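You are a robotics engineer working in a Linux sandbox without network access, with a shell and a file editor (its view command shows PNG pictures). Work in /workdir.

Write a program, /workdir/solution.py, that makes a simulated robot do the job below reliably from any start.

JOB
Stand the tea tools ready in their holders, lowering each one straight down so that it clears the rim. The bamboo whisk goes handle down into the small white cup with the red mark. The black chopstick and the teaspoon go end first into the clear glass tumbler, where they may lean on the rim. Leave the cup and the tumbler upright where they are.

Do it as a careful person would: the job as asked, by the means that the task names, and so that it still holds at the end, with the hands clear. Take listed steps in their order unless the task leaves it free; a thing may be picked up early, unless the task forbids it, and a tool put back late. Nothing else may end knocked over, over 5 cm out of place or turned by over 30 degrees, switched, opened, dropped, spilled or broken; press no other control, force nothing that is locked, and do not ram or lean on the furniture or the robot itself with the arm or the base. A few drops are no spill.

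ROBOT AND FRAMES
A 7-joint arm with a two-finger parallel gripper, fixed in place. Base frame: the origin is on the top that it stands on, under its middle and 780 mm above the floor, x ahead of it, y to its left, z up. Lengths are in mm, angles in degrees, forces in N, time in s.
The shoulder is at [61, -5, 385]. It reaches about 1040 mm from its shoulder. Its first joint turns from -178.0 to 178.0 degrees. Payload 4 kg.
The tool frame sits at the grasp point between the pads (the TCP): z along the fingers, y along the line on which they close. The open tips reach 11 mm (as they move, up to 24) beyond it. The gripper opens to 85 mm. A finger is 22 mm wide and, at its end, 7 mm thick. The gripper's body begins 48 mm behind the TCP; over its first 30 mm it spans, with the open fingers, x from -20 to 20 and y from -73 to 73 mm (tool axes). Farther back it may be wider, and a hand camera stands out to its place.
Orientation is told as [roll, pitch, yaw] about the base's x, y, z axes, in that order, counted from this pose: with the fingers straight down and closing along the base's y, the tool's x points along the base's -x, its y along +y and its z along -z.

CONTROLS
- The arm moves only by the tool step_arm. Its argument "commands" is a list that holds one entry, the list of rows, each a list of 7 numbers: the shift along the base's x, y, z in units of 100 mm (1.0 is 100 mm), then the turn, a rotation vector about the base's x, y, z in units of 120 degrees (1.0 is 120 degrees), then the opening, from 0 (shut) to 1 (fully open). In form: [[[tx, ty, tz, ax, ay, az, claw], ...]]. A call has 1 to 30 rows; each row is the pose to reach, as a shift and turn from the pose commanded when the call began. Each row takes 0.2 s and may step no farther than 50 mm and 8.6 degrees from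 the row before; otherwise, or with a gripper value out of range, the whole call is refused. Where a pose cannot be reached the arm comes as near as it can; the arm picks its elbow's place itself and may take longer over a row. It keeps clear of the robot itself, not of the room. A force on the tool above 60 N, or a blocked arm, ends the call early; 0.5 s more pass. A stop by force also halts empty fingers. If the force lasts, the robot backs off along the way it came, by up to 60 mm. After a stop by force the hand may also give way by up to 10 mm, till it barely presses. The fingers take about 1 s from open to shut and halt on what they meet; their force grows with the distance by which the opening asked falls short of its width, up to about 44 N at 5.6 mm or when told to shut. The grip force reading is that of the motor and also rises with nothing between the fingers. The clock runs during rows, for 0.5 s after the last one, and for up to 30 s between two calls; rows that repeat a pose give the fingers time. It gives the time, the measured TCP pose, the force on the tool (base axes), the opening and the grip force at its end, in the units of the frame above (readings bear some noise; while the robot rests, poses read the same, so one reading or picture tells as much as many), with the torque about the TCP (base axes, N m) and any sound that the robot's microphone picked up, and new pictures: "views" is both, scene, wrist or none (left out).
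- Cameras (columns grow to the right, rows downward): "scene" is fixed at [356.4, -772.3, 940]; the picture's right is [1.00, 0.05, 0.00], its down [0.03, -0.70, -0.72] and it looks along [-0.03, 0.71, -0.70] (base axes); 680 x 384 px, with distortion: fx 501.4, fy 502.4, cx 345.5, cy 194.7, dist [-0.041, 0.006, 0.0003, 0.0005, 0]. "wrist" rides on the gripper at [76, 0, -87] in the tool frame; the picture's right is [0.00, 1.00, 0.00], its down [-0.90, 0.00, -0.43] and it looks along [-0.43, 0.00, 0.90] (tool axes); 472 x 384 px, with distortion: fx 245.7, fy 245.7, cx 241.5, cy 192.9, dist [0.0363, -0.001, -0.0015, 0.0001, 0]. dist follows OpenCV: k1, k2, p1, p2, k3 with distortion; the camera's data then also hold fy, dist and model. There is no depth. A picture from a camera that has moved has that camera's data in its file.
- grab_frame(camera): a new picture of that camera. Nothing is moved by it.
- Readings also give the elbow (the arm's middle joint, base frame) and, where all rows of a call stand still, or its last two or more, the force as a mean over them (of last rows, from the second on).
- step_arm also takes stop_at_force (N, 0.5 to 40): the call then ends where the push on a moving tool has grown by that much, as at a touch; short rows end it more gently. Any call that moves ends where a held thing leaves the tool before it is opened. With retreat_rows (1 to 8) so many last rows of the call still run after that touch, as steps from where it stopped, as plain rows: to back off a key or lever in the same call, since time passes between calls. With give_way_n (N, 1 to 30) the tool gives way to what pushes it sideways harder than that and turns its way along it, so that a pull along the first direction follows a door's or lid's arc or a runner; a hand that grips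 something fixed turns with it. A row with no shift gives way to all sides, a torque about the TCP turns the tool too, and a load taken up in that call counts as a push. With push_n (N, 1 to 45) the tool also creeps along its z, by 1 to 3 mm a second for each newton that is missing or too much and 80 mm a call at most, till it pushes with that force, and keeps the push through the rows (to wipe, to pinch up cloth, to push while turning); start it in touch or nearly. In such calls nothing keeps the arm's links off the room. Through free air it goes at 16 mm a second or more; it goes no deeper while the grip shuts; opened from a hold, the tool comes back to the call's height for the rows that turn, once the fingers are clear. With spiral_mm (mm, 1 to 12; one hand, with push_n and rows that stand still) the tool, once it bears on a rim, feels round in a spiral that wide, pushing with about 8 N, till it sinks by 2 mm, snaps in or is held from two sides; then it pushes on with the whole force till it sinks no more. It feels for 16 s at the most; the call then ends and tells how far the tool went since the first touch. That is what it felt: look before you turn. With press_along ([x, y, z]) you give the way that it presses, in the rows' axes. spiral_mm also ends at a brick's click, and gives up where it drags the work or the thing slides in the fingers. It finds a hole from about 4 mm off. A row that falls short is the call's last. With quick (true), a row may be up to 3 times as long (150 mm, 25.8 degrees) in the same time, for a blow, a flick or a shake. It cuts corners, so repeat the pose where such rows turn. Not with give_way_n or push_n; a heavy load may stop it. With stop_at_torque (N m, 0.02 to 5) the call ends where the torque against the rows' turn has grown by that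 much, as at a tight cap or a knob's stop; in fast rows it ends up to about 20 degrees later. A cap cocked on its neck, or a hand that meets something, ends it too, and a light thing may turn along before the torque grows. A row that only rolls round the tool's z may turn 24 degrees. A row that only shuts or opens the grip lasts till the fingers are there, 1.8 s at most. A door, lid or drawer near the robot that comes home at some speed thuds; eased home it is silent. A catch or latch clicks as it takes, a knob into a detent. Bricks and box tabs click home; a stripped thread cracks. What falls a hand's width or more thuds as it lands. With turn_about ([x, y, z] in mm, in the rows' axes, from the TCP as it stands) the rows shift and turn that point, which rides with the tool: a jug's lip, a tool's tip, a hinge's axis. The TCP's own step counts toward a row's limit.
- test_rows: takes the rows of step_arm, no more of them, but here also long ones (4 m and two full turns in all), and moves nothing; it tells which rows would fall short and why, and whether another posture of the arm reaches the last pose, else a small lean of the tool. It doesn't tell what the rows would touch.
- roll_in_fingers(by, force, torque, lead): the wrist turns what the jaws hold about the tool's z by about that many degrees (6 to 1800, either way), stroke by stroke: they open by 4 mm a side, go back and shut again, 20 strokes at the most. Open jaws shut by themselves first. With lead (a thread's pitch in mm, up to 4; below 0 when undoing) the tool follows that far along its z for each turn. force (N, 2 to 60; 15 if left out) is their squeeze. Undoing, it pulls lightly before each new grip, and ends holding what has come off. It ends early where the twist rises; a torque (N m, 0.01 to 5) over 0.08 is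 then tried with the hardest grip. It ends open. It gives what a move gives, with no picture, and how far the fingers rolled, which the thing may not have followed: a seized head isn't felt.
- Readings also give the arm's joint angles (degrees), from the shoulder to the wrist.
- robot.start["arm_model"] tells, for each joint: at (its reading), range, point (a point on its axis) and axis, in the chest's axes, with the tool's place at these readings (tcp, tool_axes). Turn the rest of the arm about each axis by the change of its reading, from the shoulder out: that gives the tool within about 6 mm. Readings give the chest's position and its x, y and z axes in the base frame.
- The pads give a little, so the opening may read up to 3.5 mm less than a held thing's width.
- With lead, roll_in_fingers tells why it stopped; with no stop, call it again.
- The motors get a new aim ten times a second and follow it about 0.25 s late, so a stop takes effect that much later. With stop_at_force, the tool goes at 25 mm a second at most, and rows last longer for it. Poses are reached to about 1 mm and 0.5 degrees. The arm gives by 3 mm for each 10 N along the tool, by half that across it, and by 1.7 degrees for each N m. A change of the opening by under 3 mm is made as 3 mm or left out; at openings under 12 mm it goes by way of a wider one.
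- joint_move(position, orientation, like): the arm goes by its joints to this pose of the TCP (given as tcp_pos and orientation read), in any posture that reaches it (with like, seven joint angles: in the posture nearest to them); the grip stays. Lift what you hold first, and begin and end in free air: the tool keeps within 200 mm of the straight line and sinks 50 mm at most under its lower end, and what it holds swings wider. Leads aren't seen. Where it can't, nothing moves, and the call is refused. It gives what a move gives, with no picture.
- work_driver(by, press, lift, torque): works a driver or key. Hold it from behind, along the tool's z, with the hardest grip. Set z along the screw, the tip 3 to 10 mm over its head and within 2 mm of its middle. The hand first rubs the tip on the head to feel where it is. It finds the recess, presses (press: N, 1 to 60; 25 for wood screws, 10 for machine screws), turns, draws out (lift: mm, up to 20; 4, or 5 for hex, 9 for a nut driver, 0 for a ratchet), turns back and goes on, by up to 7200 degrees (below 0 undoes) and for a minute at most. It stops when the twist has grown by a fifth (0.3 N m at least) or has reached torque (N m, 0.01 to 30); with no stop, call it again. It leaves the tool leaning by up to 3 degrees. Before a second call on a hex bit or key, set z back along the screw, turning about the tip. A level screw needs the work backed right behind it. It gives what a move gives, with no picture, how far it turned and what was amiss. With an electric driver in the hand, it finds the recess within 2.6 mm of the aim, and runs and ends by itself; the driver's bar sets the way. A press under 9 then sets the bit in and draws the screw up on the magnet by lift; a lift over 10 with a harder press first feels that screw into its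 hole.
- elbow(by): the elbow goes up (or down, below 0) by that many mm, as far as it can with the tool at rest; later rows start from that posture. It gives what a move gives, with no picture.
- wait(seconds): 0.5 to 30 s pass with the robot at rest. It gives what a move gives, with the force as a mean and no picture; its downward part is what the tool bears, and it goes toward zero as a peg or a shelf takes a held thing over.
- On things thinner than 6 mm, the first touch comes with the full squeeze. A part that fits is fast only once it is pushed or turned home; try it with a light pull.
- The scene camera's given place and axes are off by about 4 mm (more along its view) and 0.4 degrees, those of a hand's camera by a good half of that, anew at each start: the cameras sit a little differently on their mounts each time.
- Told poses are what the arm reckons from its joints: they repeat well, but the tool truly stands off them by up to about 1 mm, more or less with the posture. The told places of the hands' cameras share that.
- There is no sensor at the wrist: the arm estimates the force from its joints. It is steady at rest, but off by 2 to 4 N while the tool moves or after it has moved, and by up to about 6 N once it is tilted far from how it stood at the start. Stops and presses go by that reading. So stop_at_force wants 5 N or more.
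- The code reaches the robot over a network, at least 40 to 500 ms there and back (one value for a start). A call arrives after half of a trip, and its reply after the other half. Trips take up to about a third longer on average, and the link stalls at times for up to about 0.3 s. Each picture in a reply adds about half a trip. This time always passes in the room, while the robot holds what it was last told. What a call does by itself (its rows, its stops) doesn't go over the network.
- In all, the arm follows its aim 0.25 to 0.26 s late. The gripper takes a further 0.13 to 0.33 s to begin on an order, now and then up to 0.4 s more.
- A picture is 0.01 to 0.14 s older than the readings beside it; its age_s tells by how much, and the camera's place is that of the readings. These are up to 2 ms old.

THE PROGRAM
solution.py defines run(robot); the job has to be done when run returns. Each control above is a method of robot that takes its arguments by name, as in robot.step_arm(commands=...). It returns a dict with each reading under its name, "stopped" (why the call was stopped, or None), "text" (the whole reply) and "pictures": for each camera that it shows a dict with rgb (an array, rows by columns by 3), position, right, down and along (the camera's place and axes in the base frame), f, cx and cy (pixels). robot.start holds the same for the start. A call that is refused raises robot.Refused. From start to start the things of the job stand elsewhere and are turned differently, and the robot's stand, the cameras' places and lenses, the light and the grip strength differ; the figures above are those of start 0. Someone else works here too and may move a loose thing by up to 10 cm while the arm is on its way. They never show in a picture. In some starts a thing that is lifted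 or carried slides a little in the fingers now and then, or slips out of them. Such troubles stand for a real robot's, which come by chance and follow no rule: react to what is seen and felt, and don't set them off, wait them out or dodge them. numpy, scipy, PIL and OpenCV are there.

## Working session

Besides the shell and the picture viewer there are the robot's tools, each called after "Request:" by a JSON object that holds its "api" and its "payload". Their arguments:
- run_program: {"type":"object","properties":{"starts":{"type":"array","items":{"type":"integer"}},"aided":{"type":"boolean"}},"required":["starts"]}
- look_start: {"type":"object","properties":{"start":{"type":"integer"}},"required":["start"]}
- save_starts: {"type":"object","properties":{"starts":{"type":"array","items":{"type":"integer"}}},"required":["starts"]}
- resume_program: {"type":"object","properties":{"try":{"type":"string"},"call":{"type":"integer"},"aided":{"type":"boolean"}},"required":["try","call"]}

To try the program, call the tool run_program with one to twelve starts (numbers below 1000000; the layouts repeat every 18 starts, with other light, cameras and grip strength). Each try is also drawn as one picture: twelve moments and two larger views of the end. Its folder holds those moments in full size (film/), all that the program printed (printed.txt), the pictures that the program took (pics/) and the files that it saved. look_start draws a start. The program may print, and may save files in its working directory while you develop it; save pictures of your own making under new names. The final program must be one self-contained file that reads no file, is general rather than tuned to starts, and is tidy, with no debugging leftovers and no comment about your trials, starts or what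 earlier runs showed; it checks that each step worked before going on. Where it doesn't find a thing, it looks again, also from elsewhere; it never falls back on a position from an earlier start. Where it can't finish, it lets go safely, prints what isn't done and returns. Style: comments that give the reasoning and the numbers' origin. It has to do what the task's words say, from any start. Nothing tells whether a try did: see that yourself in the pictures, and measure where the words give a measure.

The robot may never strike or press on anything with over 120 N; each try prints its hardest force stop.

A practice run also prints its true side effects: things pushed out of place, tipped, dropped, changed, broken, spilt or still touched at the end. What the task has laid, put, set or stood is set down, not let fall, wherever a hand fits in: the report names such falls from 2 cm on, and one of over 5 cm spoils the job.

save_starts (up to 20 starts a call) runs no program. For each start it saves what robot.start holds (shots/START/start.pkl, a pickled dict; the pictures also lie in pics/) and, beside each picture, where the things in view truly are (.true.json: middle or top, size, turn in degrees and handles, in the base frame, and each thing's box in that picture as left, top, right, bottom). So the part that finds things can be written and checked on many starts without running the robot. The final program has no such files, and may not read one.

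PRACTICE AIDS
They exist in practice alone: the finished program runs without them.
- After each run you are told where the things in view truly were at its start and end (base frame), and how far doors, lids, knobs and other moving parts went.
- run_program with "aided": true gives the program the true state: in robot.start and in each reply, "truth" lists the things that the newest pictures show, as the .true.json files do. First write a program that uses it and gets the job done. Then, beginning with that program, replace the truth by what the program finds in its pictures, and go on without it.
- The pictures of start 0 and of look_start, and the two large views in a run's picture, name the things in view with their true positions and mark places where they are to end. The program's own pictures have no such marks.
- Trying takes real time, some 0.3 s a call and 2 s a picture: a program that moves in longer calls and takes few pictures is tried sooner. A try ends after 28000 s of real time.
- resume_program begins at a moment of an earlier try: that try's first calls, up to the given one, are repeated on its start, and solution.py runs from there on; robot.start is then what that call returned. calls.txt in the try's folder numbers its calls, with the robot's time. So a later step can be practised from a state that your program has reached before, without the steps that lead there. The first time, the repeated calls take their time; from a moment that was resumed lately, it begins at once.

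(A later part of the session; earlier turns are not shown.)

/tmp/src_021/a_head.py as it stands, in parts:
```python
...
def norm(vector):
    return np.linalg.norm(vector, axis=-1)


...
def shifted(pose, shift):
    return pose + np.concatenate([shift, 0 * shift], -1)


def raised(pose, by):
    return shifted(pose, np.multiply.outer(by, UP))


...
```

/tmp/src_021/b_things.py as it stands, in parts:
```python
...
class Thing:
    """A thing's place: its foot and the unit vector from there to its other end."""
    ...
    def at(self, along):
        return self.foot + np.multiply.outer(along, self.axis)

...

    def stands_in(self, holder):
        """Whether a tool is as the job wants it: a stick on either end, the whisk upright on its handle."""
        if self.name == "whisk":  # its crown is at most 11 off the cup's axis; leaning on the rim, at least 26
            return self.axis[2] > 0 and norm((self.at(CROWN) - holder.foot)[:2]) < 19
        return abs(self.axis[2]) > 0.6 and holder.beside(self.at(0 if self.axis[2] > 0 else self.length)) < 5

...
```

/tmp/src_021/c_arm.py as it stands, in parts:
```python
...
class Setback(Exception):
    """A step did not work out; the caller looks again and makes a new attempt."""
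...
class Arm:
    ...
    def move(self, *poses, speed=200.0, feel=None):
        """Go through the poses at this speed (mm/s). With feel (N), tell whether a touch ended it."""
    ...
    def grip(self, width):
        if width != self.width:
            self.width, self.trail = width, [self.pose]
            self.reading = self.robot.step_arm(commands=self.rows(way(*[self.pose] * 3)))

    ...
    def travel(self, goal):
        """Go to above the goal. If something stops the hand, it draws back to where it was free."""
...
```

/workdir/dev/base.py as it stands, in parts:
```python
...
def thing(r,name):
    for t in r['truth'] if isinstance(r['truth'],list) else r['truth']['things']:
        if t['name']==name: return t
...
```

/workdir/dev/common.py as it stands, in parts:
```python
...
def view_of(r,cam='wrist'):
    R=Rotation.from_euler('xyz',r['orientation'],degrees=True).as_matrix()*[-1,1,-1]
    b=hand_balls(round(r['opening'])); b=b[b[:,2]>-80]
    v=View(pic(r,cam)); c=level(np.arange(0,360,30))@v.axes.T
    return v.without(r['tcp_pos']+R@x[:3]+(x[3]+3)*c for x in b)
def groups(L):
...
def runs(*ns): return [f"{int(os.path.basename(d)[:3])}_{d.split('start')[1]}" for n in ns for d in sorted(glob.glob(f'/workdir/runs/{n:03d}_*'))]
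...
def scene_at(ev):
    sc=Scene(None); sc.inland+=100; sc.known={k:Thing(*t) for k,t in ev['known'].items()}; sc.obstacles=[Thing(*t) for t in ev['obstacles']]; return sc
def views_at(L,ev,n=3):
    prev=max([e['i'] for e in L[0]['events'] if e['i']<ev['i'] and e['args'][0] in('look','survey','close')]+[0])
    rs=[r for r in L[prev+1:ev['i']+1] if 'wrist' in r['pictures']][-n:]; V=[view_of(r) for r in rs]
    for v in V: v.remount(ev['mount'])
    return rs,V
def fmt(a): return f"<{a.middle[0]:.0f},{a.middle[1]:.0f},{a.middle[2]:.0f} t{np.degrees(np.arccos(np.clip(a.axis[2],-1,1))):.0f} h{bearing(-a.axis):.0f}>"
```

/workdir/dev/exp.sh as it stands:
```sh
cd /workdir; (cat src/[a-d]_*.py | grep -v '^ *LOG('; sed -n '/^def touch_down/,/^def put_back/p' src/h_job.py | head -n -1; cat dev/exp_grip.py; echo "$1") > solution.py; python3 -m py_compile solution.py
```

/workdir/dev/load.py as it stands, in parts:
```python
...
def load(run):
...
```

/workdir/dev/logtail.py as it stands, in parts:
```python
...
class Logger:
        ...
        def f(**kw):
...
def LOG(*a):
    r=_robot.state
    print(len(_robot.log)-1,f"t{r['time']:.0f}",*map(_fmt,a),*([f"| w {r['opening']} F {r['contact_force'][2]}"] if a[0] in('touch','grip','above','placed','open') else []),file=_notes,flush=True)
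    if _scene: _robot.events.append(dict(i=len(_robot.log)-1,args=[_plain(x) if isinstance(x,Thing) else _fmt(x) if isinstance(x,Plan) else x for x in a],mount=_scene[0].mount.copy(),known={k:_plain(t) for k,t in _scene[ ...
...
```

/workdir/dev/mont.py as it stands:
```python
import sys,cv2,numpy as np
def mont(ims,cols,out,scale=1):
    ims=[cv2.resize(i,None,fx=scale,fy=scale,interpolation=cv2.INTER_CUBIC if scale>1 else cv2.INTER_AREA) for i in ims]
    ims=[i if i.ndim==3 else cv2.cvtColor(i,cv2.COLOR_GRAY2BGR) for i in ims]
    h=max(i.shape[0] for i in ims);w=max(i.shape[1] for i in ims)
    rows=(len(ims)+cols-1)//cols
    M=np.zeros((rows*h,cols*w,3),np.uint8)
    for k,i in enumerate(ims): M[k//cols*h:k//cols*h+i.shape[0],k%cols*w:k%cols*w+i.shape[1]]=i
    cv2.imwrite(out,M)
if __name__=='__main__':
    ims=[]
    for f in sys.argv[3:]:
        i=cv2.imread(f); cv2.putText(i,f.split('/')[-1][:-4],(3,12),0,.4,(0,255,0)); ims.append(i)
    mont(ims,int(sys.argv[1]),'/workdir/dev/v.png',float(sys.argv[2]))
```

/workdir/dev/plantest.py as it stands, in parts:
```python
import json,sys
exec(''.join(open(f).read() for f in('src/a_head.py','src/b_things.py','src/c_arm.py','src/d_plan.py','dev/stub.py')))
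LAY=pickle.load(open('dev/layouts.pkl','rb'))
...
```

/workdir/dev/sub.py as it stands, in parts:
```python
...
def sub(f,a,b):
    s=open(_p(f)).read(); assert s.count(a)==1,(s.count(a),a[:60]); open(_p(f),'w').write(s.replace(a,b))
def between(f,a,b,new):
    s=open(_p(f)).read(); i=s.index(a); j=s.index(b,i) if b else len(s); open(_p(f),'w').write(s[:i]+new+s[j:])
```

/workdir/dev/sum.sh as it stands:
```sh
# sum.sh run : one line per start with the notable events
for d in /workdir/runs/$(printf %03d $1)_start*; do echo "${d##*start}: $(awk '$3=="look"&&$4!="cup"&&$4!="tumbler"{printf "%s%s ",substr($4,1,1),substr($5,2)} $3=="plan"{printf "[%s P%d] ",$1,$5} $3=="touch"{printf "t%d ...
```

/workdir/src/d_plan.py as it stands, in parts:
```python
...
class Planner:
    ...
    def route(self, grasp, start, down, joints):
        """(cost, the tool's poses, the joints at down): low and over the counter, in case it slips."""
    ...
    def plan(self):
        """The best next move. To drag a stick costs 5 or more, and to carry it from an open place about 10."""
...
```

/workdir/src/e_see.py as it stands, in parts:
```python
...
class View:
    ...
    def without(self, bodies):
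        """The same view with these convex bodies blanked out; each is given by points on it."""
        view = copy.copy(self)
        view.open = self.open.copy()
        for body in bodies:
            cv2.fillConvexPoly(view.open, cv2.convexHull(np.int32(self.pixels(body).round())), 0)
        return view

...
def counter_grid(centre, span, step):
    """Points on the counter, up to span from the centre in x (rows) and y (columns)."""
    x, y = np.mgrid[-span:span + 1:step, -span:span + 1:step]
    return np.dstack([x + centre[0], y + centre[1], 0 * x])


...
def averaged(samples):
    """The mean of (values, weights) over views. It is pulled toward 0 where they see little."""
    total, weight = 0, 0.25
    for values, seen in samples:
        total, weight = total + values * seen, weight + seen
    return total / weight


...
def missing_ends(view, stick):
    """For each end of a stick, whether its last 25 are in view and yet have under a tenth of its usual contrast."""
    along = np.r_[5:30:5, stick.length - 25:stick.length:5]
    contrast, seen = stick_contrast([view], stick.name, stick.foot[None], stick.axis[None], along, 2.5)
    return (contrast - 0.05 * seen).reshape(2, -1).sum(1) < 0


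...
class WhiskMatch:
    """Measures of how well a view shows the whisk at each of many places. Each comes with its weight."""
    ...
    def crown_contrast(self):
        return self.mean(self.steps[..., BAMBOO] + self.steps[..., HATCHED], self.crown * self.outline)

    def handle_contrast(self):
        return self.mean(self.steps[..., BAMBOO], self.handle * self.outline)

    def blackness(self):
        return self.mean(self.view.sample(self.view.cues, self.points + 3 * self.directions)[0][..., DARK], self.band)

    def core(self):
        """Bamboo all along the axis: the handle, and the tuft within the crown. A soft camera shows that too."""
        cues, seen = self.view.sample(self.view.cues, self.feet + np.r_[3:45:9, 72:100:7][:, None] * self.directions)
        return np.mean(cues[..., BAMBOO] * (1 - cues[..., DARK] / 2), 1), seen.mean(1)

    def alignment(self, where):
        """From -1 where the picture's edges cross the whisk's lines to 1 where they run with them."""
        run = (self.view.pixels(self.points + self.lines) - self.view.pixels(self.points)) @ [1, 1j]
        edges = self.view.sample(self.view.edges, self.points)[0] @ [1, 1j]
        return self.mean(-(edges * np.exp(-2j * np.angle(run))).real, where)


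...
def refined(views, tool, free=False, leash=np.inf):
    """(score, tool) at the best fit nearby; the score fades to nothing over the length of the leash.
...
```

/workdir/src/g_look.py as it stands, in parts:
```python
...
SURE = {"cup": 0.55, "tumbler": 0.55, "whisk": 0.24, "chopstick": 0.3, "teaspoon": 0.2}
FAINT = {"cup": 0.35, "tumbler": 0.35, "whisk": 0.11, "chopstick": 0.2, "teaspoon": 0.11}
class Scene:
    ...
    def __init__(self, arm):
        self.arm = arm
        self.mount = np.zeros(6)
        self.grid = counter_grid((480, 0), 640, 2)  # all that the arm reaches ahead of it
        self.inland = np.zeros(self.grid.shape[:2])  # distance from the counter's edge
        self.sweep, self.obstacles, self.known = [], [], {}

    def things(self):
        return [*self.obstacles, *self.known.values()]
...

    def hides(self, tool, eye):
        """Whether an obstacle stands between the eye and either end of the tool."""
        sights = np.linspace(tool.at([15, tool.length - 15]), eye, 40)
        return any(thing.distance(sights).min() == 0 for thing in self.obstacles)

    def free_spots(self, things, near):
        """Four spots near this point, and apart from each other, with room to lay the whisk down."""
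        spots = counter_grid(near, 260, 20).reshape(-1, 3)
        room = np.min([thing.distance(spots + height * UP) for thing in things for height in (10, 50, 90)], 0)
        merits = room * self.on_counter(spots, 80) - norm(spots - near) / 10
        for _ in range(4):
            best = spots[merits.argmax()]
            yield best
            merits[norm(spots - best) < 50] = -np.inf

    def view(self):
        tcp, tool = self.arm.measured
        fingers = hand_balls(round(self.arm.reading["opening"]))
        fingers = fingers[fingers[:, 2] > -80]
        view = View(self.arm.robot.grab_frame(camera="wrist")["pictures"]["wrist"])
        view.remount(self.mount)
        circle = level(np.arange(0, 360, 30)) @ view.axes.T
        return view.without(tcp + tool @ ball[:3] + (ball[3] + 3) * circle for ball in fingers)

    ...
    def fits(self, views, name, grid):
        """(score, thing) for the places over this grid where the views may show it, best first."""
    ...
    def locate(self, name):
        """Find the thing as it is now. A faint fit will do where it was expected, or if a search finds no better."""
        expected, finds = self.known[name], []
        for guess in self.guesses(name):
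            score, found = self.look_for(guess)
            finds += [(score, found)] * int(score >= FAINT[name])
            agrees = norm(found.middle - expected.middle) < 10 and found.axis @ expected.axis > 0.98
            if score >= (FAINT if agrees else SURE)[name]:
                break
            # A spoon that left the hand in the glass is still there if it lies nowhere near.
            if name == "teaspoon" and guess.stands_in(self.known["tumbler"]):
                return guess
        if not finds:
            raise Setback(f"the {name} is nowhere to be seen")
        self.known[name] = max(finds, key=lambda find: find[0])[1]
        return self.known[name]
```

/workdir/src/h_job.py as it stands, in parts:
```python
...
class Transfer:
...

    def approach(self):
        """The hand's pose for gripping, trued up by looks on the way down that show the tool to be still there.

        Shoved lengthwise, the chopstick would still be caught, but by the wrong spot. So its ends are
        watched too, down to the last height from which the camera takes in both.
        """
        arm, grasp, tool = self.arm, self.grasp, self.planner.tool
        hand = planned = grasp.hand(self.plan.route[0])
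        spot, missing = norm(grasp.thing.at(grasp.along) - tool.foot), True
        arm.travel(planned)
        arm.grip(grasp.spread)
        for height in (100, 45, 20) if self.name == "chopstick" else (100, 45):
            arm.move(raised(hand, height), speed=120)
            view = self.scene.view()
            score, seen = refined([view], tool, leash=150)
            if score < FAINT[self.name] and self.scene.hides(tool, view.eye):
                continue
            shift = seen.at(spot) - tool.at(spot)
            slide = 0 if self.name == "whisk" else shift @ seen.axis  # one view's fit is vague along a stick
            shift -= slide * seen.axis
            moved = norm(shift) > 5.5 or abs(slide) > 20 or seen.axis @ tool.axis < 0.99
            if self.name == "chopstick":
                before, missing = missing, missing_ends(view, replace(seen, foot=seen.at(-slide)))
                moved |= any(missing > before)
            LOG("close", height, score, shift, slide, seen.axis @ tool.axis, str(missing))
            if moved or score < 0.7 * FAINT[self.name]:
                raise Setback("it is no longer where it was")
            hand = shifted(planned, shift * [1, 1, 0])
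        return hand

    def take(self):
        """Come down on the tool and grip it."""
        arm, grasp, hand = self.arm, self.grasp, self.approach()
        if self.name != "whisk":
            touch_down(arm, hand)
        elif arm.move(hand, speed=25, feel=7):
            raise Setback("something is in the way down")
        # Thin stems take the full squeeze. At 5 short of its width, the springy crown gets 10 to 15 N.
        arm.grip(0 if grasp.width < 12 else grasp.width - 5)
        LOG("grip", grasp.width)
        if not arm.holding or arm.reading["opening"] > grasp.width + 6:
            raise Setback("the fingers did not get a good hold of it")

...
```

```bash
cd /workdir && sh dev/sum.sh 34; grep -v "look cup" runs/034_start236/notes.txt | head -64 | cut -c1-130; grep -h "close 20" runs/034_*/notes.txt; for s in 234 240 241; do grep -B3 -A4 "no longer" runs/034_start$s/notes.txt | grep "close\|look [ct][he]" | cut -c1-130; done
```

```text
103: S w.48 [47 P22] Ht3 t1 w.28 c.54 [99 P3] t0 t-3 c.45 t.45 [151 P18] t0 t-1 t.09 w.35 c.48 t.09 
234: S w.30 [50 P0] Ht2 t0 w.43 c.54 [96 P4] !105:is_no_longer_where_it c.48 [125 P2] t0 !139:move_ended_early_(stopped_in c.54 [157 P4] t0 t0 c.57 t.38 [208 P10] t0 !220:move_ended_early_(stopped_in t.35 [237 P14] t0 !248:move_ended_early_(stopped_in t.36 [265 P0] t0 t.40 [297 P8] t0 t0 t.09 w.31 c.49 t.09 
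236: S w.38 [51 P3] !58:is_no_longer_where_it w.10 S w.16 w.15 w.14 w.13 [143 P53] !147:is_no_longer_where_it w.12 [165 P72] !169:is_no_longer_where_it w.11 S w.15 [226 P89] !230:is_no_longer_where_it w.11 S w.13 [285 P105] !289:is_no_longer_where_it w.11 [306 P125] t-2 w.76 [337 P11] Ht4 Ht6 Ht4 t0 w.27 c.44 [393 P4] t0 t2 c.56 t.35 [449 P11] t0 t0 t.09 w.30 c.53 t.07 
237: S w.33 [50 P8] Ht3 t-1 w.32 c.47 [99 P2] t0 t-1 c.55 t.39 [152 P0] t0 t.43 [183 P10] t0 t-1 t.07 w.33 c.53 t.08 
238: S w.61 [46 P3] Ht6 Ht0 t-4 !73:move_ended_early_(it_fell w.49 c.55 [100 P4] t0 !115:move_ended_early_(stopped_in c.56 [132 P6] t0 !146:move_ended_early_(stopped_in c.54 [162 P3] t0 t0 c.60 t.42 [213 P8] t0 t0 t.10 w.50 c.56 t.10 
240: S w.42 [48 P3] Ht1 t0 w.30 c.53 [95 P3] t0 t3 c.60 t.33 [155 P0] !162:is_no_longer_where_it t.38 [182 P0] t0 t.39 [215 P7] t0 t1 t.10 w.37 c.48 t.08 
241: S w.41 [47 P7] Ht1 t0 w.39 c.52 [99 P2] !106:is_no_longer_where_it c.52 [123 P3] t0 t1 c.60 t.35 [180 P14] t0 t-2 t.12 t.10 w.36 c.56 t.09 
247: S w.11 S w.19 w.49 w.17 w.15 w.28 [111 P18] Ht2 t0 w.23 c.55 [160 P3] t0 t0 c.45 t.39 [209 P17] t0 t3 t.09 w.19 c.43 t.09 
36 t52 survey 13 [-1.2 -0.7  2.5 -0.1  0.  -0.2] <tumbl 372,-128,46 t0 h-180> <cup 836,114,22 t0 h-180> <whisk 513,66,54 t0 h-180>
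50 t106 look whisk 0.38 <whisk 513,65,54 t0 h-180>
51 t110 plan cost 3.7 flip 0 along 95 hand [-60. -30.  -0.] to [ 833.  112.  104. -120.  -30.   -0.] final [0. 0.]
56 t122 close 100 0.68 [ 0.1  2.8 -0. ] 0 1.00 True
58 t124 close 45 0.00 [ 6.3 -6.4 -0. ] 0 1.00 True
58 t124 SETBACK it is no longer where it was
58 t124 open | w 74.3 F -0.5
75 t153 look whisk 0.10 <whisk 435,12,54 t180 h-180>
110 t209 survey 13 [-1.1 -0.9  2.8 -0.2 -0.  -0.2] <tumbl 372,-128,46 t0 h-180> <cup 834,114,22 t0 h-180> <whisk 513,65,54 t0 h-18
117 t249 look whisk 0.16 <whisk 436,12,54 t180 h-180>
126 t263 look whisk 0.15 <whisk 435,12,54 t180 h-180>
135 t279 look whisk 0.14 <whisk 436,13,54 t180 h-180>
143 t292 look whisk 0.13 <whisk 435,12,54 t180 h-180>
143 t292 plan cost 53.7 flip 1 along 80 hand [-90.  75.  -0.] to [523.  56.  29. -30. -26.   0.] final [-101.    0.]
147 t303 close 100 0.07 [-0.7  0.2 -0. ] 0 1.00 True
147 t303 SETBACK it is no longer where it was
147 t303 open | w 38.4 F -2.8
165 t336 look whisk 0.12 <whisk 435,12,54 t180 h-180>
165 t336 plan cost 72.1 flip 1 along 80 hand [-90.  75.  -0.] to [523.  56.  29. -30. -26.   0.] final [-101.    0.]
169 t348 close 100 0.07 [-0.8  1.   0. ] 0 1.00 True
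169 t348 SETBACK it is no longer where it was
169 t348 open | w 37.5 F -0.7
187 t381 look whisk 0.11 <whisk 435,12,54 t180 h-180>
218 t431 survey 13 [-1.1 -1.   2.9 -0.2 -0.  -0.2] <tumbl 372,-128,46 t0 h-180> <cup 836,114,22 t0 h-180> <whisk 435,12,54 t180 h-
225 t472 look whisk 0.15 <whisk 435,13,54 t180 h-180>
226 t477 plan cost 89.8 flip 1 along 80 hand [-90.  75.  -0.] to [523.  57.  29. -30. -26.   0.] final [-101.    0.]
230 t484 close 100 0.06 [-0.5 -0.2  0. ] 0 1.00 True
230 t484 SETBACK it is no longer where it was
230 t484 open | w 38.4 F -1.8
247 t516 look whisk 0.11 <whisk 435,12,54 t180 h-180>
279 t568 survey 13 [-0.9 -1.1  2.8 -0.2 -0.  -0.2] <tumbl 372,-128,46 t0 h-180> <cup 834,114,22 t0 h-180> <whisk 435,13,54 t180 h-
285 t607 look whisk 0.13 <whisk 435,12,54 t180 h-180>
285 t607 plan cost 105.8 flip 1 along 80 hand [-90.  85.  -0.] to [541.  37.  30. -30. -16.   0.] final [-101.    0.]
289 t618 close 100 0.03 [-10.2   6.4   0. ] 0 1.00 True
289 t618 SETBACK it is no longer where it was
289 t618 open | w 38.4 F 0.9
306 t651 look whisk 0.11 <whisk 435,12,54 t180 h-180>
306 t651 plan cost 125.5 flip 1 along 80 hand [-90.  65.  -0.] to [512.  42.  28. -60. -36.  -0.] final [-101.   -0.]
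310 t663 close 100 0.14 [0.4 1.1 0. ] 0 1.00 True
312 t665 close 45 0.11 [-0.6  0.2  0. ] 0 1.00 True
314 t671 grip 22.10 | w 23.2 F -0.6
317 t681 above | w 23.2 F 0.9
320 t689 touch -2.08 | w 23.2 F 0.1
321 t690 placed | w 23.2 F -0.1
322 t692 open | w 38.0 F -0.5
337 t720 look whisk 1.76 <whisk 489,65,21 t79 h-55>
337 t720 plan cost 11.0 flip 0 along 95 hand [-55.  29.  -0.] to [ 834.  111.  103. -115.  -50.   -0.] final [0. 0.]
341 t733 close 100 2.15 [0.4 1.  0. ] 0 1.00 True
343 t735 close 45 2.85 [-0.1  0.6  0. ] 0 1.00 True
345 t740 grip 58.00 | w 56.8 F 0.5
348 t751 above | w 56.8 F 0.3
349 t751 held <whisk 836,114,123 t0 h65> 0.00 <whisk 839,111,125 t4 h4> [ 7.1 -2.7  2. ]
350 t756 above | w 56.4 F -0.4
351 t756 held <whisk 836,114,123 t0 h-97> 0.00 <whisk 839,115,123 t6 h-33> [ 8.1 -2.2 -0.1]
352 t762 above | w 55.7 F -1.8
353 t762 held <whisk 836,114,123 t0 h-92> 0.00 <whisk 838,111,124 t4 h-6> [ 5.2 -2.9  0.9]
356 t771 touch -0.89 | w 55.7 F 2.1
357 t772 placed | w 55.7 F 1.2
358 t774 open | w 74.1 F 0.6
375 t804 look whisk 0.27 <whisk 840,111,59 t2 h157>
384 t822 look tumbler 0.89 <tumbl 372,-128,46 t0 h-180>
393 t836 look chopstick 0.44 <chops 342,-29,3 t90 h-135>
393 t836 plan cost 4.8 flip 0 along 122 hand [-135.   30.   -0.] to [ 364. -159.  147. -105.  -60.   -0.] final [12. 33.]
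398 t857 close 100 0.42 [ 0.2 -0.2  0. ] 0.43 1.00 [False False]
107 t242 close 20 0.41 [0.3 0.3 0. ] 1.21 1.00 [False False]
105 t234 close 20 0.47 [ 0.2 -0.2  0. ] -0.79 1.00 [False  True]
133 t287 close 20 0.51 [ 0.9 -0.9  0. ] -1.47 1.00 [False False]
165 t348 close 20 0.49 [ 0.9 -0.9  0. ] 2.47 1.00 [False False]
402 t860 close 20 0.49 [-0.2  0.2  0. ] -0.73 1.00 [False False]
108 t235 close 20 0.45 [-1.1  0.9  0. ] -0.91 1.00 [False False]
109 t203 close 20 0.30 [ 0.3 -0.1  0. ] -1.86 1.00 [False False]
140 t254 close 20 0.40 [ 0.1 -0.   0. ] 0.63 1.00 [False False]
170 t302 close 20 0.34 [-0.7  0.2  0. ] -1.66 1.00 [False False]
105 t223 close 20 0.46 [-0.  0.  0.] 1.02 1.00 [False False]
131 t274 close 20 0.49 [ 0.1 -0.1  0. ] 1.88 1.00 [False False]
168 t317 close 20 0.38 [0.7 0.7 0. ] -1.87 1.00 [False False]
101 t230 close 100 0.41 [ 0.4 -0.4  0. ] 0.51 1.00 [False False]
103 t232 close 45 0.44 [ 0.5 -0.5  0. ] -2.16 1.00 [False False]
105 t234 close 20 0.47 [ 0.2 -0.2  0. ] -0.79 1.00 [False  True]
124 t269 look chopstick 0.48 <chops 378,10,3 t90 h-135>
160 t337 close 100 0.35 [-0.6 -0.7  0. ] -1.12 1.00 True
162 t339 close 45 0.20 [-0.2 -0.3  0. ] 20.65 1.00 True
181 t373 look teaspoon 0.38 <teasp 416,-73,6 t90 h-42>
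104 t225 close 100 0.40 [-0.9  0.9  0. ] 0.44 1.00 [False False]
106 t227 close 45 0.01 [-9.4 10.9  0. ] -2.04 1.00 [ True  True]
122 t256 look chopstick 0.52 <chops 409,-44,3 t90 h-140>
```

```bash
cd /workdir/dev && python3 - <<'E'
from load import *
L=load('34_236'); print([r['i'] for r in L if r['pictures'] and 60<r['i']<76])
L=load('34_247'); print([r['i'] for r in L if r['pictures'] and 38<r['i']<50])
E
head -12 ../runs/034_start247/notes.txt | cut -c1-150; python3 load.py 3 1 34_236:70,73,75,147,289,310 34_234:105 34_240:162 2>&1 | tail -1
```

```text
[63, 66, 68, 70, 73, 75]
[41, 43, 45, 48]
33 t42 survey 13 [-1.4  1.9  1.4  0.1 -0.  -0.2] <tumbl 472,108,46 t0 h-180> <cup 746,420,22 t0 h-180> <whisk 547,197,21 t79 h-64> <chops 424,35,3 t90
41 t83 look cup 1.01 <cup 750,420,22 t0 h-180>
48 t94 look whisk 0.11 <whisk 674,213,54 t0 h-180>
80 t140 survey 13 [-1.3  2.1  1.3  0.  -0.  -0.3] <tumbl 472,108,46 t0 h-180> <cup 750,420,22 t0 h-180> <whisk 547,197,21 t79 h-64> <chops 424,35,3 t9
86 t172 look whisk 0.19 <whisk 676,213,54 t0 h-180>
92 t180 look whisk 0.49 <whisk 675,214,54 t0 h-180>
98 t190 look whisk 0.17 <whisk 676,214,54 t0 h-180>
104 t200 look whisk 0.15 <whisk 675,212,54 t0 h-180>
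111 t210 look whisk 0.28 <whisk 675,213,54 t0 h-180>
111 t210 plan cost 18.3 flip 0 along 95 hand [180. -30. -17.] to [747. 421. 104. 135. -30. -17.] final [0. 0.]
116 t226 close 100 0.10 [-1.4  3.9  0. ] 0 1.00 True
118 t227 close 45 0.11 [-0.1  1.9  0. ] 0 1.00 True
```

View /workdir/dev/v.png

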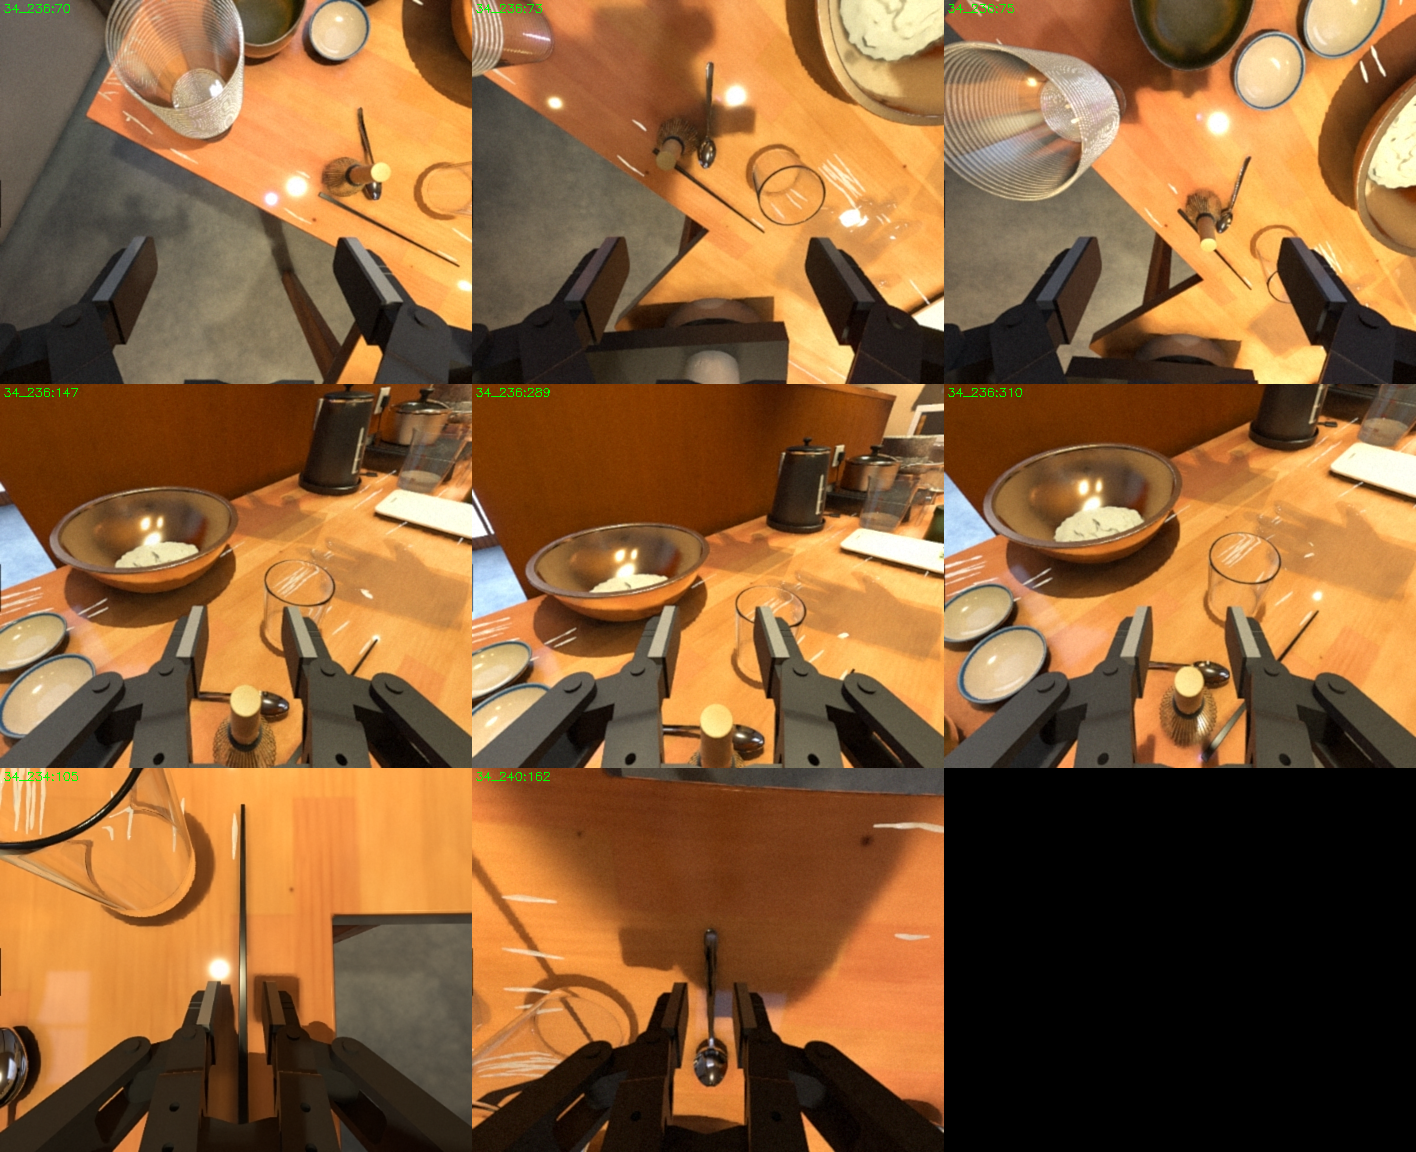

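```bash
cd /workdir/dev && cat > t164.py <<'E'
from common import *
ims=[]
for run,i in (('34_234',105),('34_236',147),('34_240',162)):
    L=load(run); v=view_of(L[i]); im=np.uint8(255*(v.rgb[...,::-1]/255)**.55); e=cv2.Canny(np.uint8(v.open*255),50,100)>0; im[e]=(0,255,0); ims.append(cv2.resize(im[190:,130:350],None,fx=2,fy=2))
mont(ims,3,'v.png',1)
E
cat > t165.py <<'E'
from common import *
import pickle
out=[]
def terms(V,t):
    ms=[WhiskMatch(v,t.foot[None],t.axis[None],2.5) for v in V]
    return averaged(np.swapaxes([m.crown_contrast(),m.handle_contrast(),m.core(),m.blackness(),m.alignment(m.tines)],0,1) for m in ms)[:,0]
for run in sys.argv[1:]:
    L=load(run); k=0
    for ev in L[0]['events']:
        a=ev['args']
        if a[0]=='look' and a[1]=='whisk' and (a[3][2][2]<-.9 or a[2]<.2):
            k+=1
            if k>4: break
            rs,V=views_at(L,ev); sc=scene_at(ev); t=Thing(*a[3]); fits=sc.fits(V,'whisk',counter_grid(t.middle,200,2))
            false=max([s for s,f in fits if norm(f.middle-t.middle)>15 or f.axis@t.axis<.9]+[0])
            print(run,ev['i'],f"{a[2]:.2f}",fmt(t),terms(V,t).round(2),f"false {false:.2f}")
E
export OMP_NUM_THREADS=1 OPENBLAS_NUM_THREADS=1; python3 t164.py; python3 t165.py 17_104 18_113 26_200 34_236 34_247 19_128 19_125 20_137
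```

```text
17_104 62 0.39 <492,119,54 t180 h-180> [0.36 0.49 0.59 0.52 0.08] false 0.11
17_104 84 0.25 <492,119,54 t180 h-180> [0.3  0.38 0.46 0.52 0.08] false 0.04
17_104 107 0.23 <492,119,54 t180 h-180> [0.28 0.37 0.44 0.53 0.07] false 0.05
18_113 75 0.28 <437,47,54 t180 h-180> [0.28 0.32 0.47 0.56 0.11] false 0.05
26_200 71 0.23 <538,-6,54 t180 h-180> [0.33 0.26 0.62 0.39 0.04] false 0.06
26_200 77 0.23 <537,-6,54 t180 h-180> [0.2  0.36 0.53 0.46 0.07] false 0.07
26_200 118 0.22 <537,-6,54 t180 h-180> [0.27 0.39 0.43 0.46 0.09] false 0.03
26_200 127 0.22 <537,-6,54 t180 h-180> [0.25 0.38 0.46 0.46 0.06] false 0.04
34_236 75 0.10 <435,12,54 t180 h-180> [0.06 0.21 0.39 0.5  0.16] false 0.05
34_236 117 0.16 <436,12,54 t180 h-180> [0.09 0.3  0.49 0.47 0.1 ] false 0.06
34_236 126 0.15 <435,12,54 t180 h-180> [0.1  0.32 0.45 0.47 0.07] false 0.09
34_236 135 0.14 <436,13,54 t180 h-180> [0.12 0.33 0.41 0.45 0.08] false 0.04
34_247 48 0.11 <674,213,54 t0 h-180> [0.56 0.06 0.12 0.62 0.3 ] false 0.03
34_247 86 0.19 <676,213,54 t0 h-180> [0.56 0.15 0.34 0.47 0.08] false 0.04
34_247 98 0.17 <676,214,54 t0 h-180> [0.55 0.16 0.35 0.42 0.04] false 0.09
34_247 104 0.15 <675,212,54 t0 h-180> [0.54 0.08 0.27 0.5  0.12] false 0.15
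19_128 84 0.16 <828,117,59 t6 h172> [0.4  0.15 0.72 0.3  0.  ] false 0.10
19_125 47 0.17 <513,38,54 t0 h-180> [ 0.46  0.18  0.44  0.42 -0.01] false 0.07
20_137 47 0.18 <453,98,54 t0 h-180> [0.47 0.19 0.48 0.38 0.  ] false 0.08
```

View /workdir/dev/v.png

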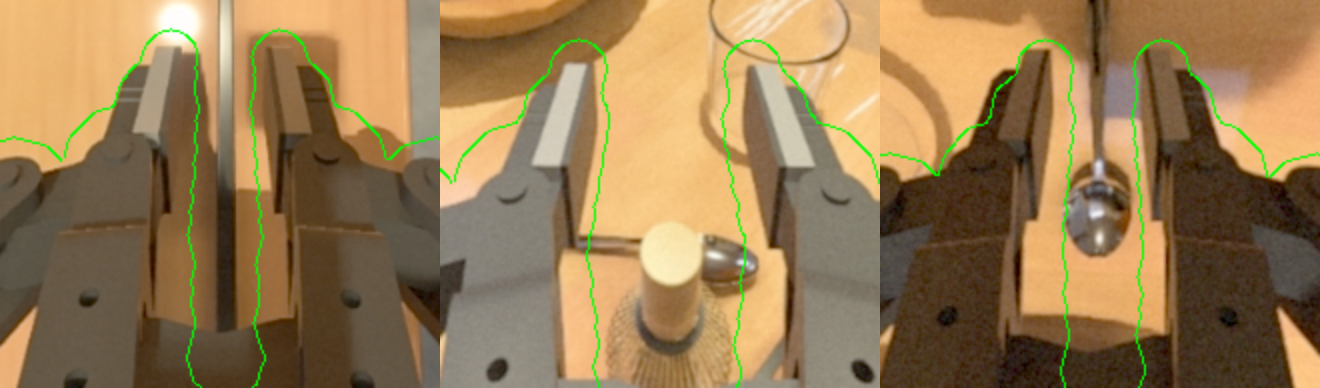

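```bash
cd /workdir && python3 - <<'E'
import sys; sys.path.insert(0,'dev')
from sub import *
sub('g_look.py','''        return view.without(tcp + tool @ ball[:3] + (ball[3] + 3) * circle for ball in fingers)''',
'''        # The parts are square, so their corners stand out of the balls that fill them.
        return view.without(tcp + tool @ ball[:3] + (1.4 * ball[3] + 1) * circle for ball in fingers)''')
between('g_look.py','    def hides(self, tool, eye):','    def free_spots','')
sub('g_look.py','''        self.sweep, self.obstacles, self.known = [], [], {}
''','''        self.sweep, self.obstacles, self.known = [], [], {}
        self.missed = []  # places where a tool seemed to be gone as the hand came down on it
''')
sub('g_look.py','''            agrees = norm(found.middle - expected.middle) < 10 and found.axis @ expected.axis > 0.98
            if score >= (FAINT if agrees else SURE)[name]:''','''            if score >= (FAINT if found.agrees_with(expected) else SURE)[name]:''')
sub('b_things.py','''    def stands_in(self, holder):''','''    def agrees_with(self, other):
        """Whether two finds are of the same place, to within three times what a fit may be off."""
        return self.name == other.name and norm(self.middle - other.middle) < 10 and self.axis @ other.axis > 0.98

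    def stands_in(self, holder):''')
between('h_job.py','    def approach(self):','''    def take(self):''','''    def approach(self):
        """The hand's pose for gripping, trued up by looks on the way down that show the tool to be still there.

        Shoved lengthwise, the chopstick would still be caught, but by the wrong spot. So its ends are
        watched too, down to the last height from which the camera takes in both.
        """
        arm, grasp, tool = self.arm, self.grasp, self.planner.tool
        hand = planned = grasp.hand(self.plan.route[0])
        spot, missing = norm(grasp.thing.at(grasp.along) - tool.foot), True
        arm.travel(planned)
        arm.grip(grasp.spread)
        for height in (100, 45, 25) if self.name == "chopstick" else (100, 45):
            arm.move(raised(hand, height), speed=120)
            view = self.scene.view()
            score, seen = refined([view], tool, leash=150)
            shift = seen.at(spot) - tool.at(spot)
            slide = 0 if self.name == "whisk" else shift @ seen.axis  # one view's fit is vague along a stick
            shift -= slide * seen.axis
            gone = score < 0.7 * FAINT[self.name] or norm(shift) > 5.5 or abs(slide) > 22 or seen.axis @ tool.axis < 0.99
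            if self.name == "chopstick":
                before, missing = missing, missing_ends(view, replace(seen, foot=seen.at(-slide)))
                gone |= any(missing > before)
            LOG("close", height, score, shift, slide, seen.axis @ tool.axis, str(missing))
            if not gone:
                hand = shifted(planned, shift * [1, 1, 0])
            # If it seemed gone from here before and was then found from three sides, it is this view that errs.
            elif not any(map(tool.agrees_with, self.scene.missed)):
                self.scene.missed.append(tool)
                raise Setback("it seems to have been moved")
        return hand

''')
E
sed -i 's/(x\[3\]+3)\*c/(1.4*x[3]+1)*c/' dev/common.py
cd dev; cat > t166.py <<'E'
from common import *
out=[]
for run in runs(*map(int,sys.argv[1:])):
    L=load(run); k=0
    for ev in L[0]['events']:
        a=ev['args']
        if a[0]=='look' and a[1] in('whisk','teaspoon'):
            k+=1
            if k>3: break
            rs,V=views_at(L,ev); sc=scene_at(ev); t=Thing(*a[3]); w=t if a[1]=='whisk' else sc.known['whisk']
            if a[2]<.11: continue
            fits=sc.fits(V,'whisk',counter_grid(t.middle,200,2))
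            f=[(s,f) for s,f in fits if norm(f.middle-w.middle)>15 or f.axis@w.axis<.9]
            up=max([s for s,f in f if f.axis[2]<-.9]+[0]); oth=max([s for s,f in f if f.axis[2]>-.9 and norm(f.middle-w.middle)>40]+[0])
            out.append((round(float(up),2),round(float(up/a[2]),2) if a[1]=='whisk' else 0,round(float(oth),2),run))
for k in range(3): print(sorted([(o[k],o[3]) for o in out])[::-1][:6],np.median([o[k] for o in out]))
E
export OMP_NUM_THREADS=1 OPENBLAS_NUM_THREADS=1; python3 t164.py; (python3 t166.py 31 32 > o1.txt 2>&1 &  python3 t166.py 33 34 > o2.txt 2>&1; wait); cat o1.txt o2.txt
```

```text
[(0.25, '32_220'), (0.23, '31_223'), (0.23, '31_219'), (0.21, '32_208'), (0.21, '31_232'), (0.21, '31_221')] 0.07
[(0.59, '32_220'), (0.47, '31_229'), (0.45, '31_232'), (0.41, '32_208'), (0.4, '31_233'), (0.39, '31_223')] 0.16
[(0.19, '32_220'), (0.17, '31_221'), (0.14, '31_226'), (0.13, '32_208'), (0.12, '32_218'), (0.11, '32_217')] 0.05
[(0.25, '34_238'), (0.22, '33_230'), (0.21, '33_239'), (0.21, '33_224'), (0.2, '33_228'), (0.19, '33_225')] 0.06
[(0.57, '33_230'), (0.55, '34_237'), (0.55, '33_239'), (0.54, '33_224'), (0.46, '34_236'), (0.45, '33_225')] 0.18
[(0.2, '33_239'), (0.14, '34_103'), (0.14, '33_247'), (0.13, '33_231'), (0.12, '33_225'), (0.1, '34_238')] 0.05
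```

View /workdir/dev/v.png

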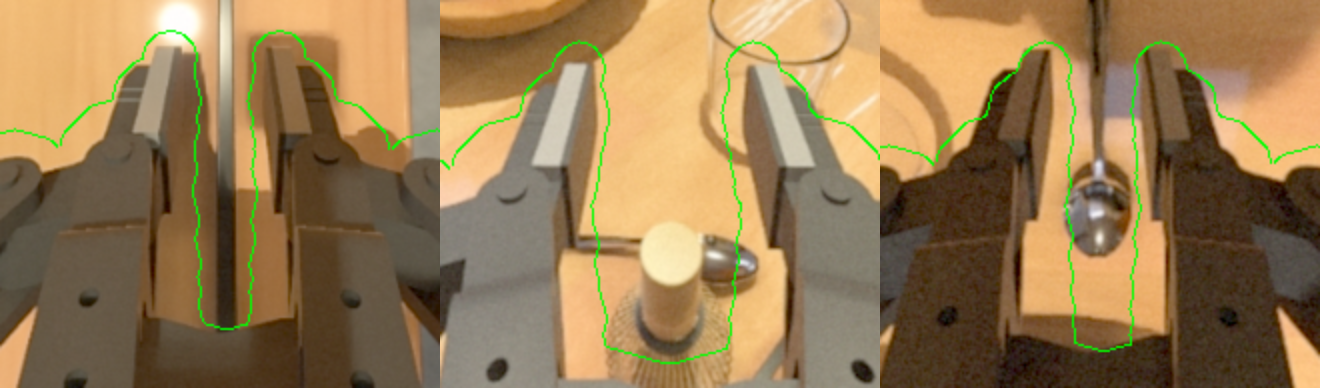

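```bash
cd /workdir; awk 'length>120{print FILENAME": "FNR": "length}' src/*.py; wc -l src/*.py; cat dev/build.sh; cat src/h_job.py
```

```text
src/h_job.py: 77: 121
  117 src/a_head.py
  110 src/b_things.py
  188 src/c_arm.py
  461 src/d_plan.py
  412 src/e_see.py
  190 src/g_look.py
  184 src/h_job.py
 1662 total
cd /workdir
if [ "$1" = final ]; then cat src/[a-z]_*.py | grep -v '^ *LOG(' > solution.py; else cat src/[a-z]_*.py dev/logtail.py > solution.py; fi
python3 -m py_compile solution.py && wc -l solution.py
# ---------------------------------------------------------------- the job

ATTEMPTS = 8  # moves for one tool; an upturned whisk alone may need three


def touch_down(arm, hand):
    """Lower the hand straight down to about this pose, and tell whether it touched within 10 of it."""
    if not arm.move(raised(hand, 10), speed=25, feel=7):
        # A stop takes effect 0.25 s late, so at this speed it presses about 3 N harder than asked.
        if not arm.move(raised(hand, -9), speed=5, feel=5):
            return False
    if arm.pose[2] > hand[2] + 15:
        raise Setback("something is in the way down")
    LOG("touch", arm.pose[2] - hand[2])
    arm.move(raised(arm.pose, 0.5), speed=10)
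    return True


def put_back(arm):
    """Set what is held down where it came from. It may have slid and hang low, so the way back is higher."""
    first, *passed = arm.trail
    back = way(*passed[::-1], first)
    with suppress(Setback):
        arm.move(*raised(back, np.minimum(back[:, 2].max() + 10 - back[:, 2], 40)), speed=100)
    with suppress(Setback):
        touch_down(arm, raised(arm.pose, first[2] - arm.pose[2]))


class Transfer:
    """One move of a tool: into its holder or, if it lies badly for that, to where it can be gripped anew."""

    def __init__(self, planner, plan):
        self.arm, self.scene, self.name = planner.arm, planner.scene, planner.tool.name
        self.planner, self.plan = planner, plan

    @property
    def grasp(self):
        return self.plan.grasp

    def carry_out(self):
        LOG("plan", self.plan)
        try:
            self.take()
            try:
                if self.plan.dragged:
                    self.drag()
                else:
                    self.bring()
                    self.lower()
            except Exception:  # whatever went wrong, the tool is not let go in mid-air
                if self.arm.holding:
                    put_back(self.arm)
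                raise
            finally:
                self.scene.known[self.name] = self.grasp.held(self.arm.pose)
        finally:
            self.let_go()

    def approach(self):
        """The hand's pose for gripping, trued up by looks on the way down that show the tool to be still there.

        Shoved lengthwise, the chopstick would still be caught, but by the wrong spot. So its ends are
        watched too, down to the last height from which the camera takes in both.
        """
        arm, grasp, tool = self.arm, self.grasp, self.planner.tool
        hand = planned = grasp.hand(self.plan.route[0])
        spot, missing = norm(grasp.thing.at(grasp.along) - tool.foot), True
        arm.travel(planned)
        arm.grip(grasp.spread)
        for height in (100, 45, 25) if self.name == "chopstick" else (100, 45):
            arm.move(raised(hand, height), speed=120)
            view = self.scene.view()
            score, seen = refined([view], tool, leash=150)
            shift = seen.at(spot) - tool.at(spot)
            slide = 0 if self.name == "whisk" else shift @ seen.axis  # one view's fit is vague along a stick
            shift -= slide * seen.axis
            gone = score < 0.7 * FAINT[self.name] or norm(shift) > 5.5 or abs(slide) > 22 or seen.axis @ tool.axis < 0.99
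            if self.name == "chopstick":
                before, missing = missing, missing_ends(view, replace(seen, foot=seen.at(-slide)))
                gone |= any(missing > before)
            LOG("close", height, score, shift, slide, seen.axis @ tool.axis, str(missing))
            if not gone:
                hand = shifted(planned, shift * [1, 1, 0])
            # If it seemed gone from here before and was then found from three sides, it is this view that errs.
            elif not any(map(tool.agrees_with, self.scene.missed)):
                self.scene.missed.append(tool)
                raise Setback("it seems to have been moved")
        return hand

    def take(self):
        """Come down on the tool and grip it."""
        arm, grasp, hand = self.arm, self.grasp, self.approach()
        if self.name != "whisk":
            touch_down(arm, hand)
        elif arm.move(hand, speed=25, feel=7):
            raise Setback("something is in the way down")
        # Thin stems take the full squeeze. At 5 short of its width, the springy crown gets 10 to 15 N.
        arm.grip(0 if grasp.width < 12 else grasp.width - 5)
        LOG("grip", grasp.width)
        if not arm.holding or arm.reading["opening"] > grasp.width + 6:
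            raise Setback("the fingers did not get a good hold of it")

    def drag(self):
        """Draw the tool out into the open, with the fingers just clear of the counter."""
        low = raised(self.arm.pose, 2)
        self.arm.move(low, low + self.plan.down - self.plan.route[0], speed=25, feel=7)

    def bring(self):
        """Carry the tool to over its place. The cup is narrow, so there a whisk that has slid is set right."""
        arm = self.arm
        arm.move(self.grasp.hand(self.plan.route[1]), speed=60)
        for _ in range(4):
            arm.move(*self.grasp.hand(self.plan.route[1:]), speed=120)
            LOG("above")
            if not arm.holding:
                raise Setback("it slipped out")
            if not self.grasp.by_crown:
                return
            meant = self.grasp.held(arm.pose)
            seen = whisk_in_hand(self.scene.view(), meant, arm.pose)
            LOG("held", meant, 0.0, seen, seen.foot - meant.foot)
            if norm((seen.foot - meant.foot)[:2]) < 6 and norm(seen.axis[:2]) < 0.09:  # half the cup's play; 5 degrees
                return
            self.plan = self.planner.onward(self.grasp.as_seen(seen, arm.pose))
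        raise Setback("it does not stay upright in the fingers")

    def lower(self):
        """Lower the tool straight down till it stands; in the tumbler, lean it over to the rim."""
        arm, plan, hand = self.arm, self.plan, self.grasp.hand
        if arm.move(*hand(way(*self.planner.descent(plan.down)[1:])), speed=25, feel=6):
            raise Setback("it does not clear the rim")
        # In the cup, the lightly held whisk may give way unfelt, and can do no worse than lean there.
        if not touch_down(arm, hand(plan.down)) and self.scene.known["cup"].beside(plan.down[:3]) > 0:
            raise Setback("there is nothing to set it on")
        if self.name != "whisk":
            height = arm.pose[2] - hand(plan.down)[2] + 1.5
            arm.move(*hand(subdivide(raised(way(plan.down, plan.down, plan.final), height), 10, 4)), speed=60)
        LOG("placed")

    def let_go(self):
        """Open the fingers, no wider than there is room for, and get the hand clear."""
        arm = self.arm
        arm.grip(self.grasp.spread)
        LOG("open")
        if self.grasp.held(arm.pose).stands_in(self.planner.holder):
            with suppress(Setback):
                arm.move(*self.grasp.leaving(arm.pose)[1:], speed=100)
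        arm.move(overhead(arm.pose), speed=100)
        arm.grip(OPEN)  # wide open, the fingers hide least of the picture


def stand(arm, scene, name):
    """Work on one tool till a look shows it in its holder. Either may have been moved, so both are found anew."""
    tried = Counter()
    while True:
        holder, tool = scene.locate(HOLDERS[name]), scene.locate(name)
        if tool.stands_in(holder):
            return
        if tried.total() == ATTEMPTS:
            raise Setback(f"{ATTEMPTS} attempts did not get it there")
        arm.raise_elbow()
        planner = Planner(arm, scene, tool, holder, tried)
        plan = planner.plan()
        tried[plan.grasp.kind] += 1
        try:
            Transfer(planner, plan).carry_out()
        except Setback as setback:
            print(f"The {name} needs another attempt: {setback}.")


def run(robot):
    arm = Arm(robot)
    scene = Scene(arm)
    reports = {}
    # Work on a later tool may upset an earlier one, so a second round looks at each again.
    for name in [*HOLDERS] * 2:
        try:
            if not scene.known:
                scene.survey()
            stand(arm, scene, name)
            reports[name] = f"The {name} stands in the {HOLDERS[name]}."
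        except Exception as trouble:  # whatever went wrong with this tool, the others can still be done
            reports[name] = f"NOT DONE: the {name} is not known to stand in the {HOLDERS[name]}: {trouble}."
    print(*reports.values(), sep="\n")
```

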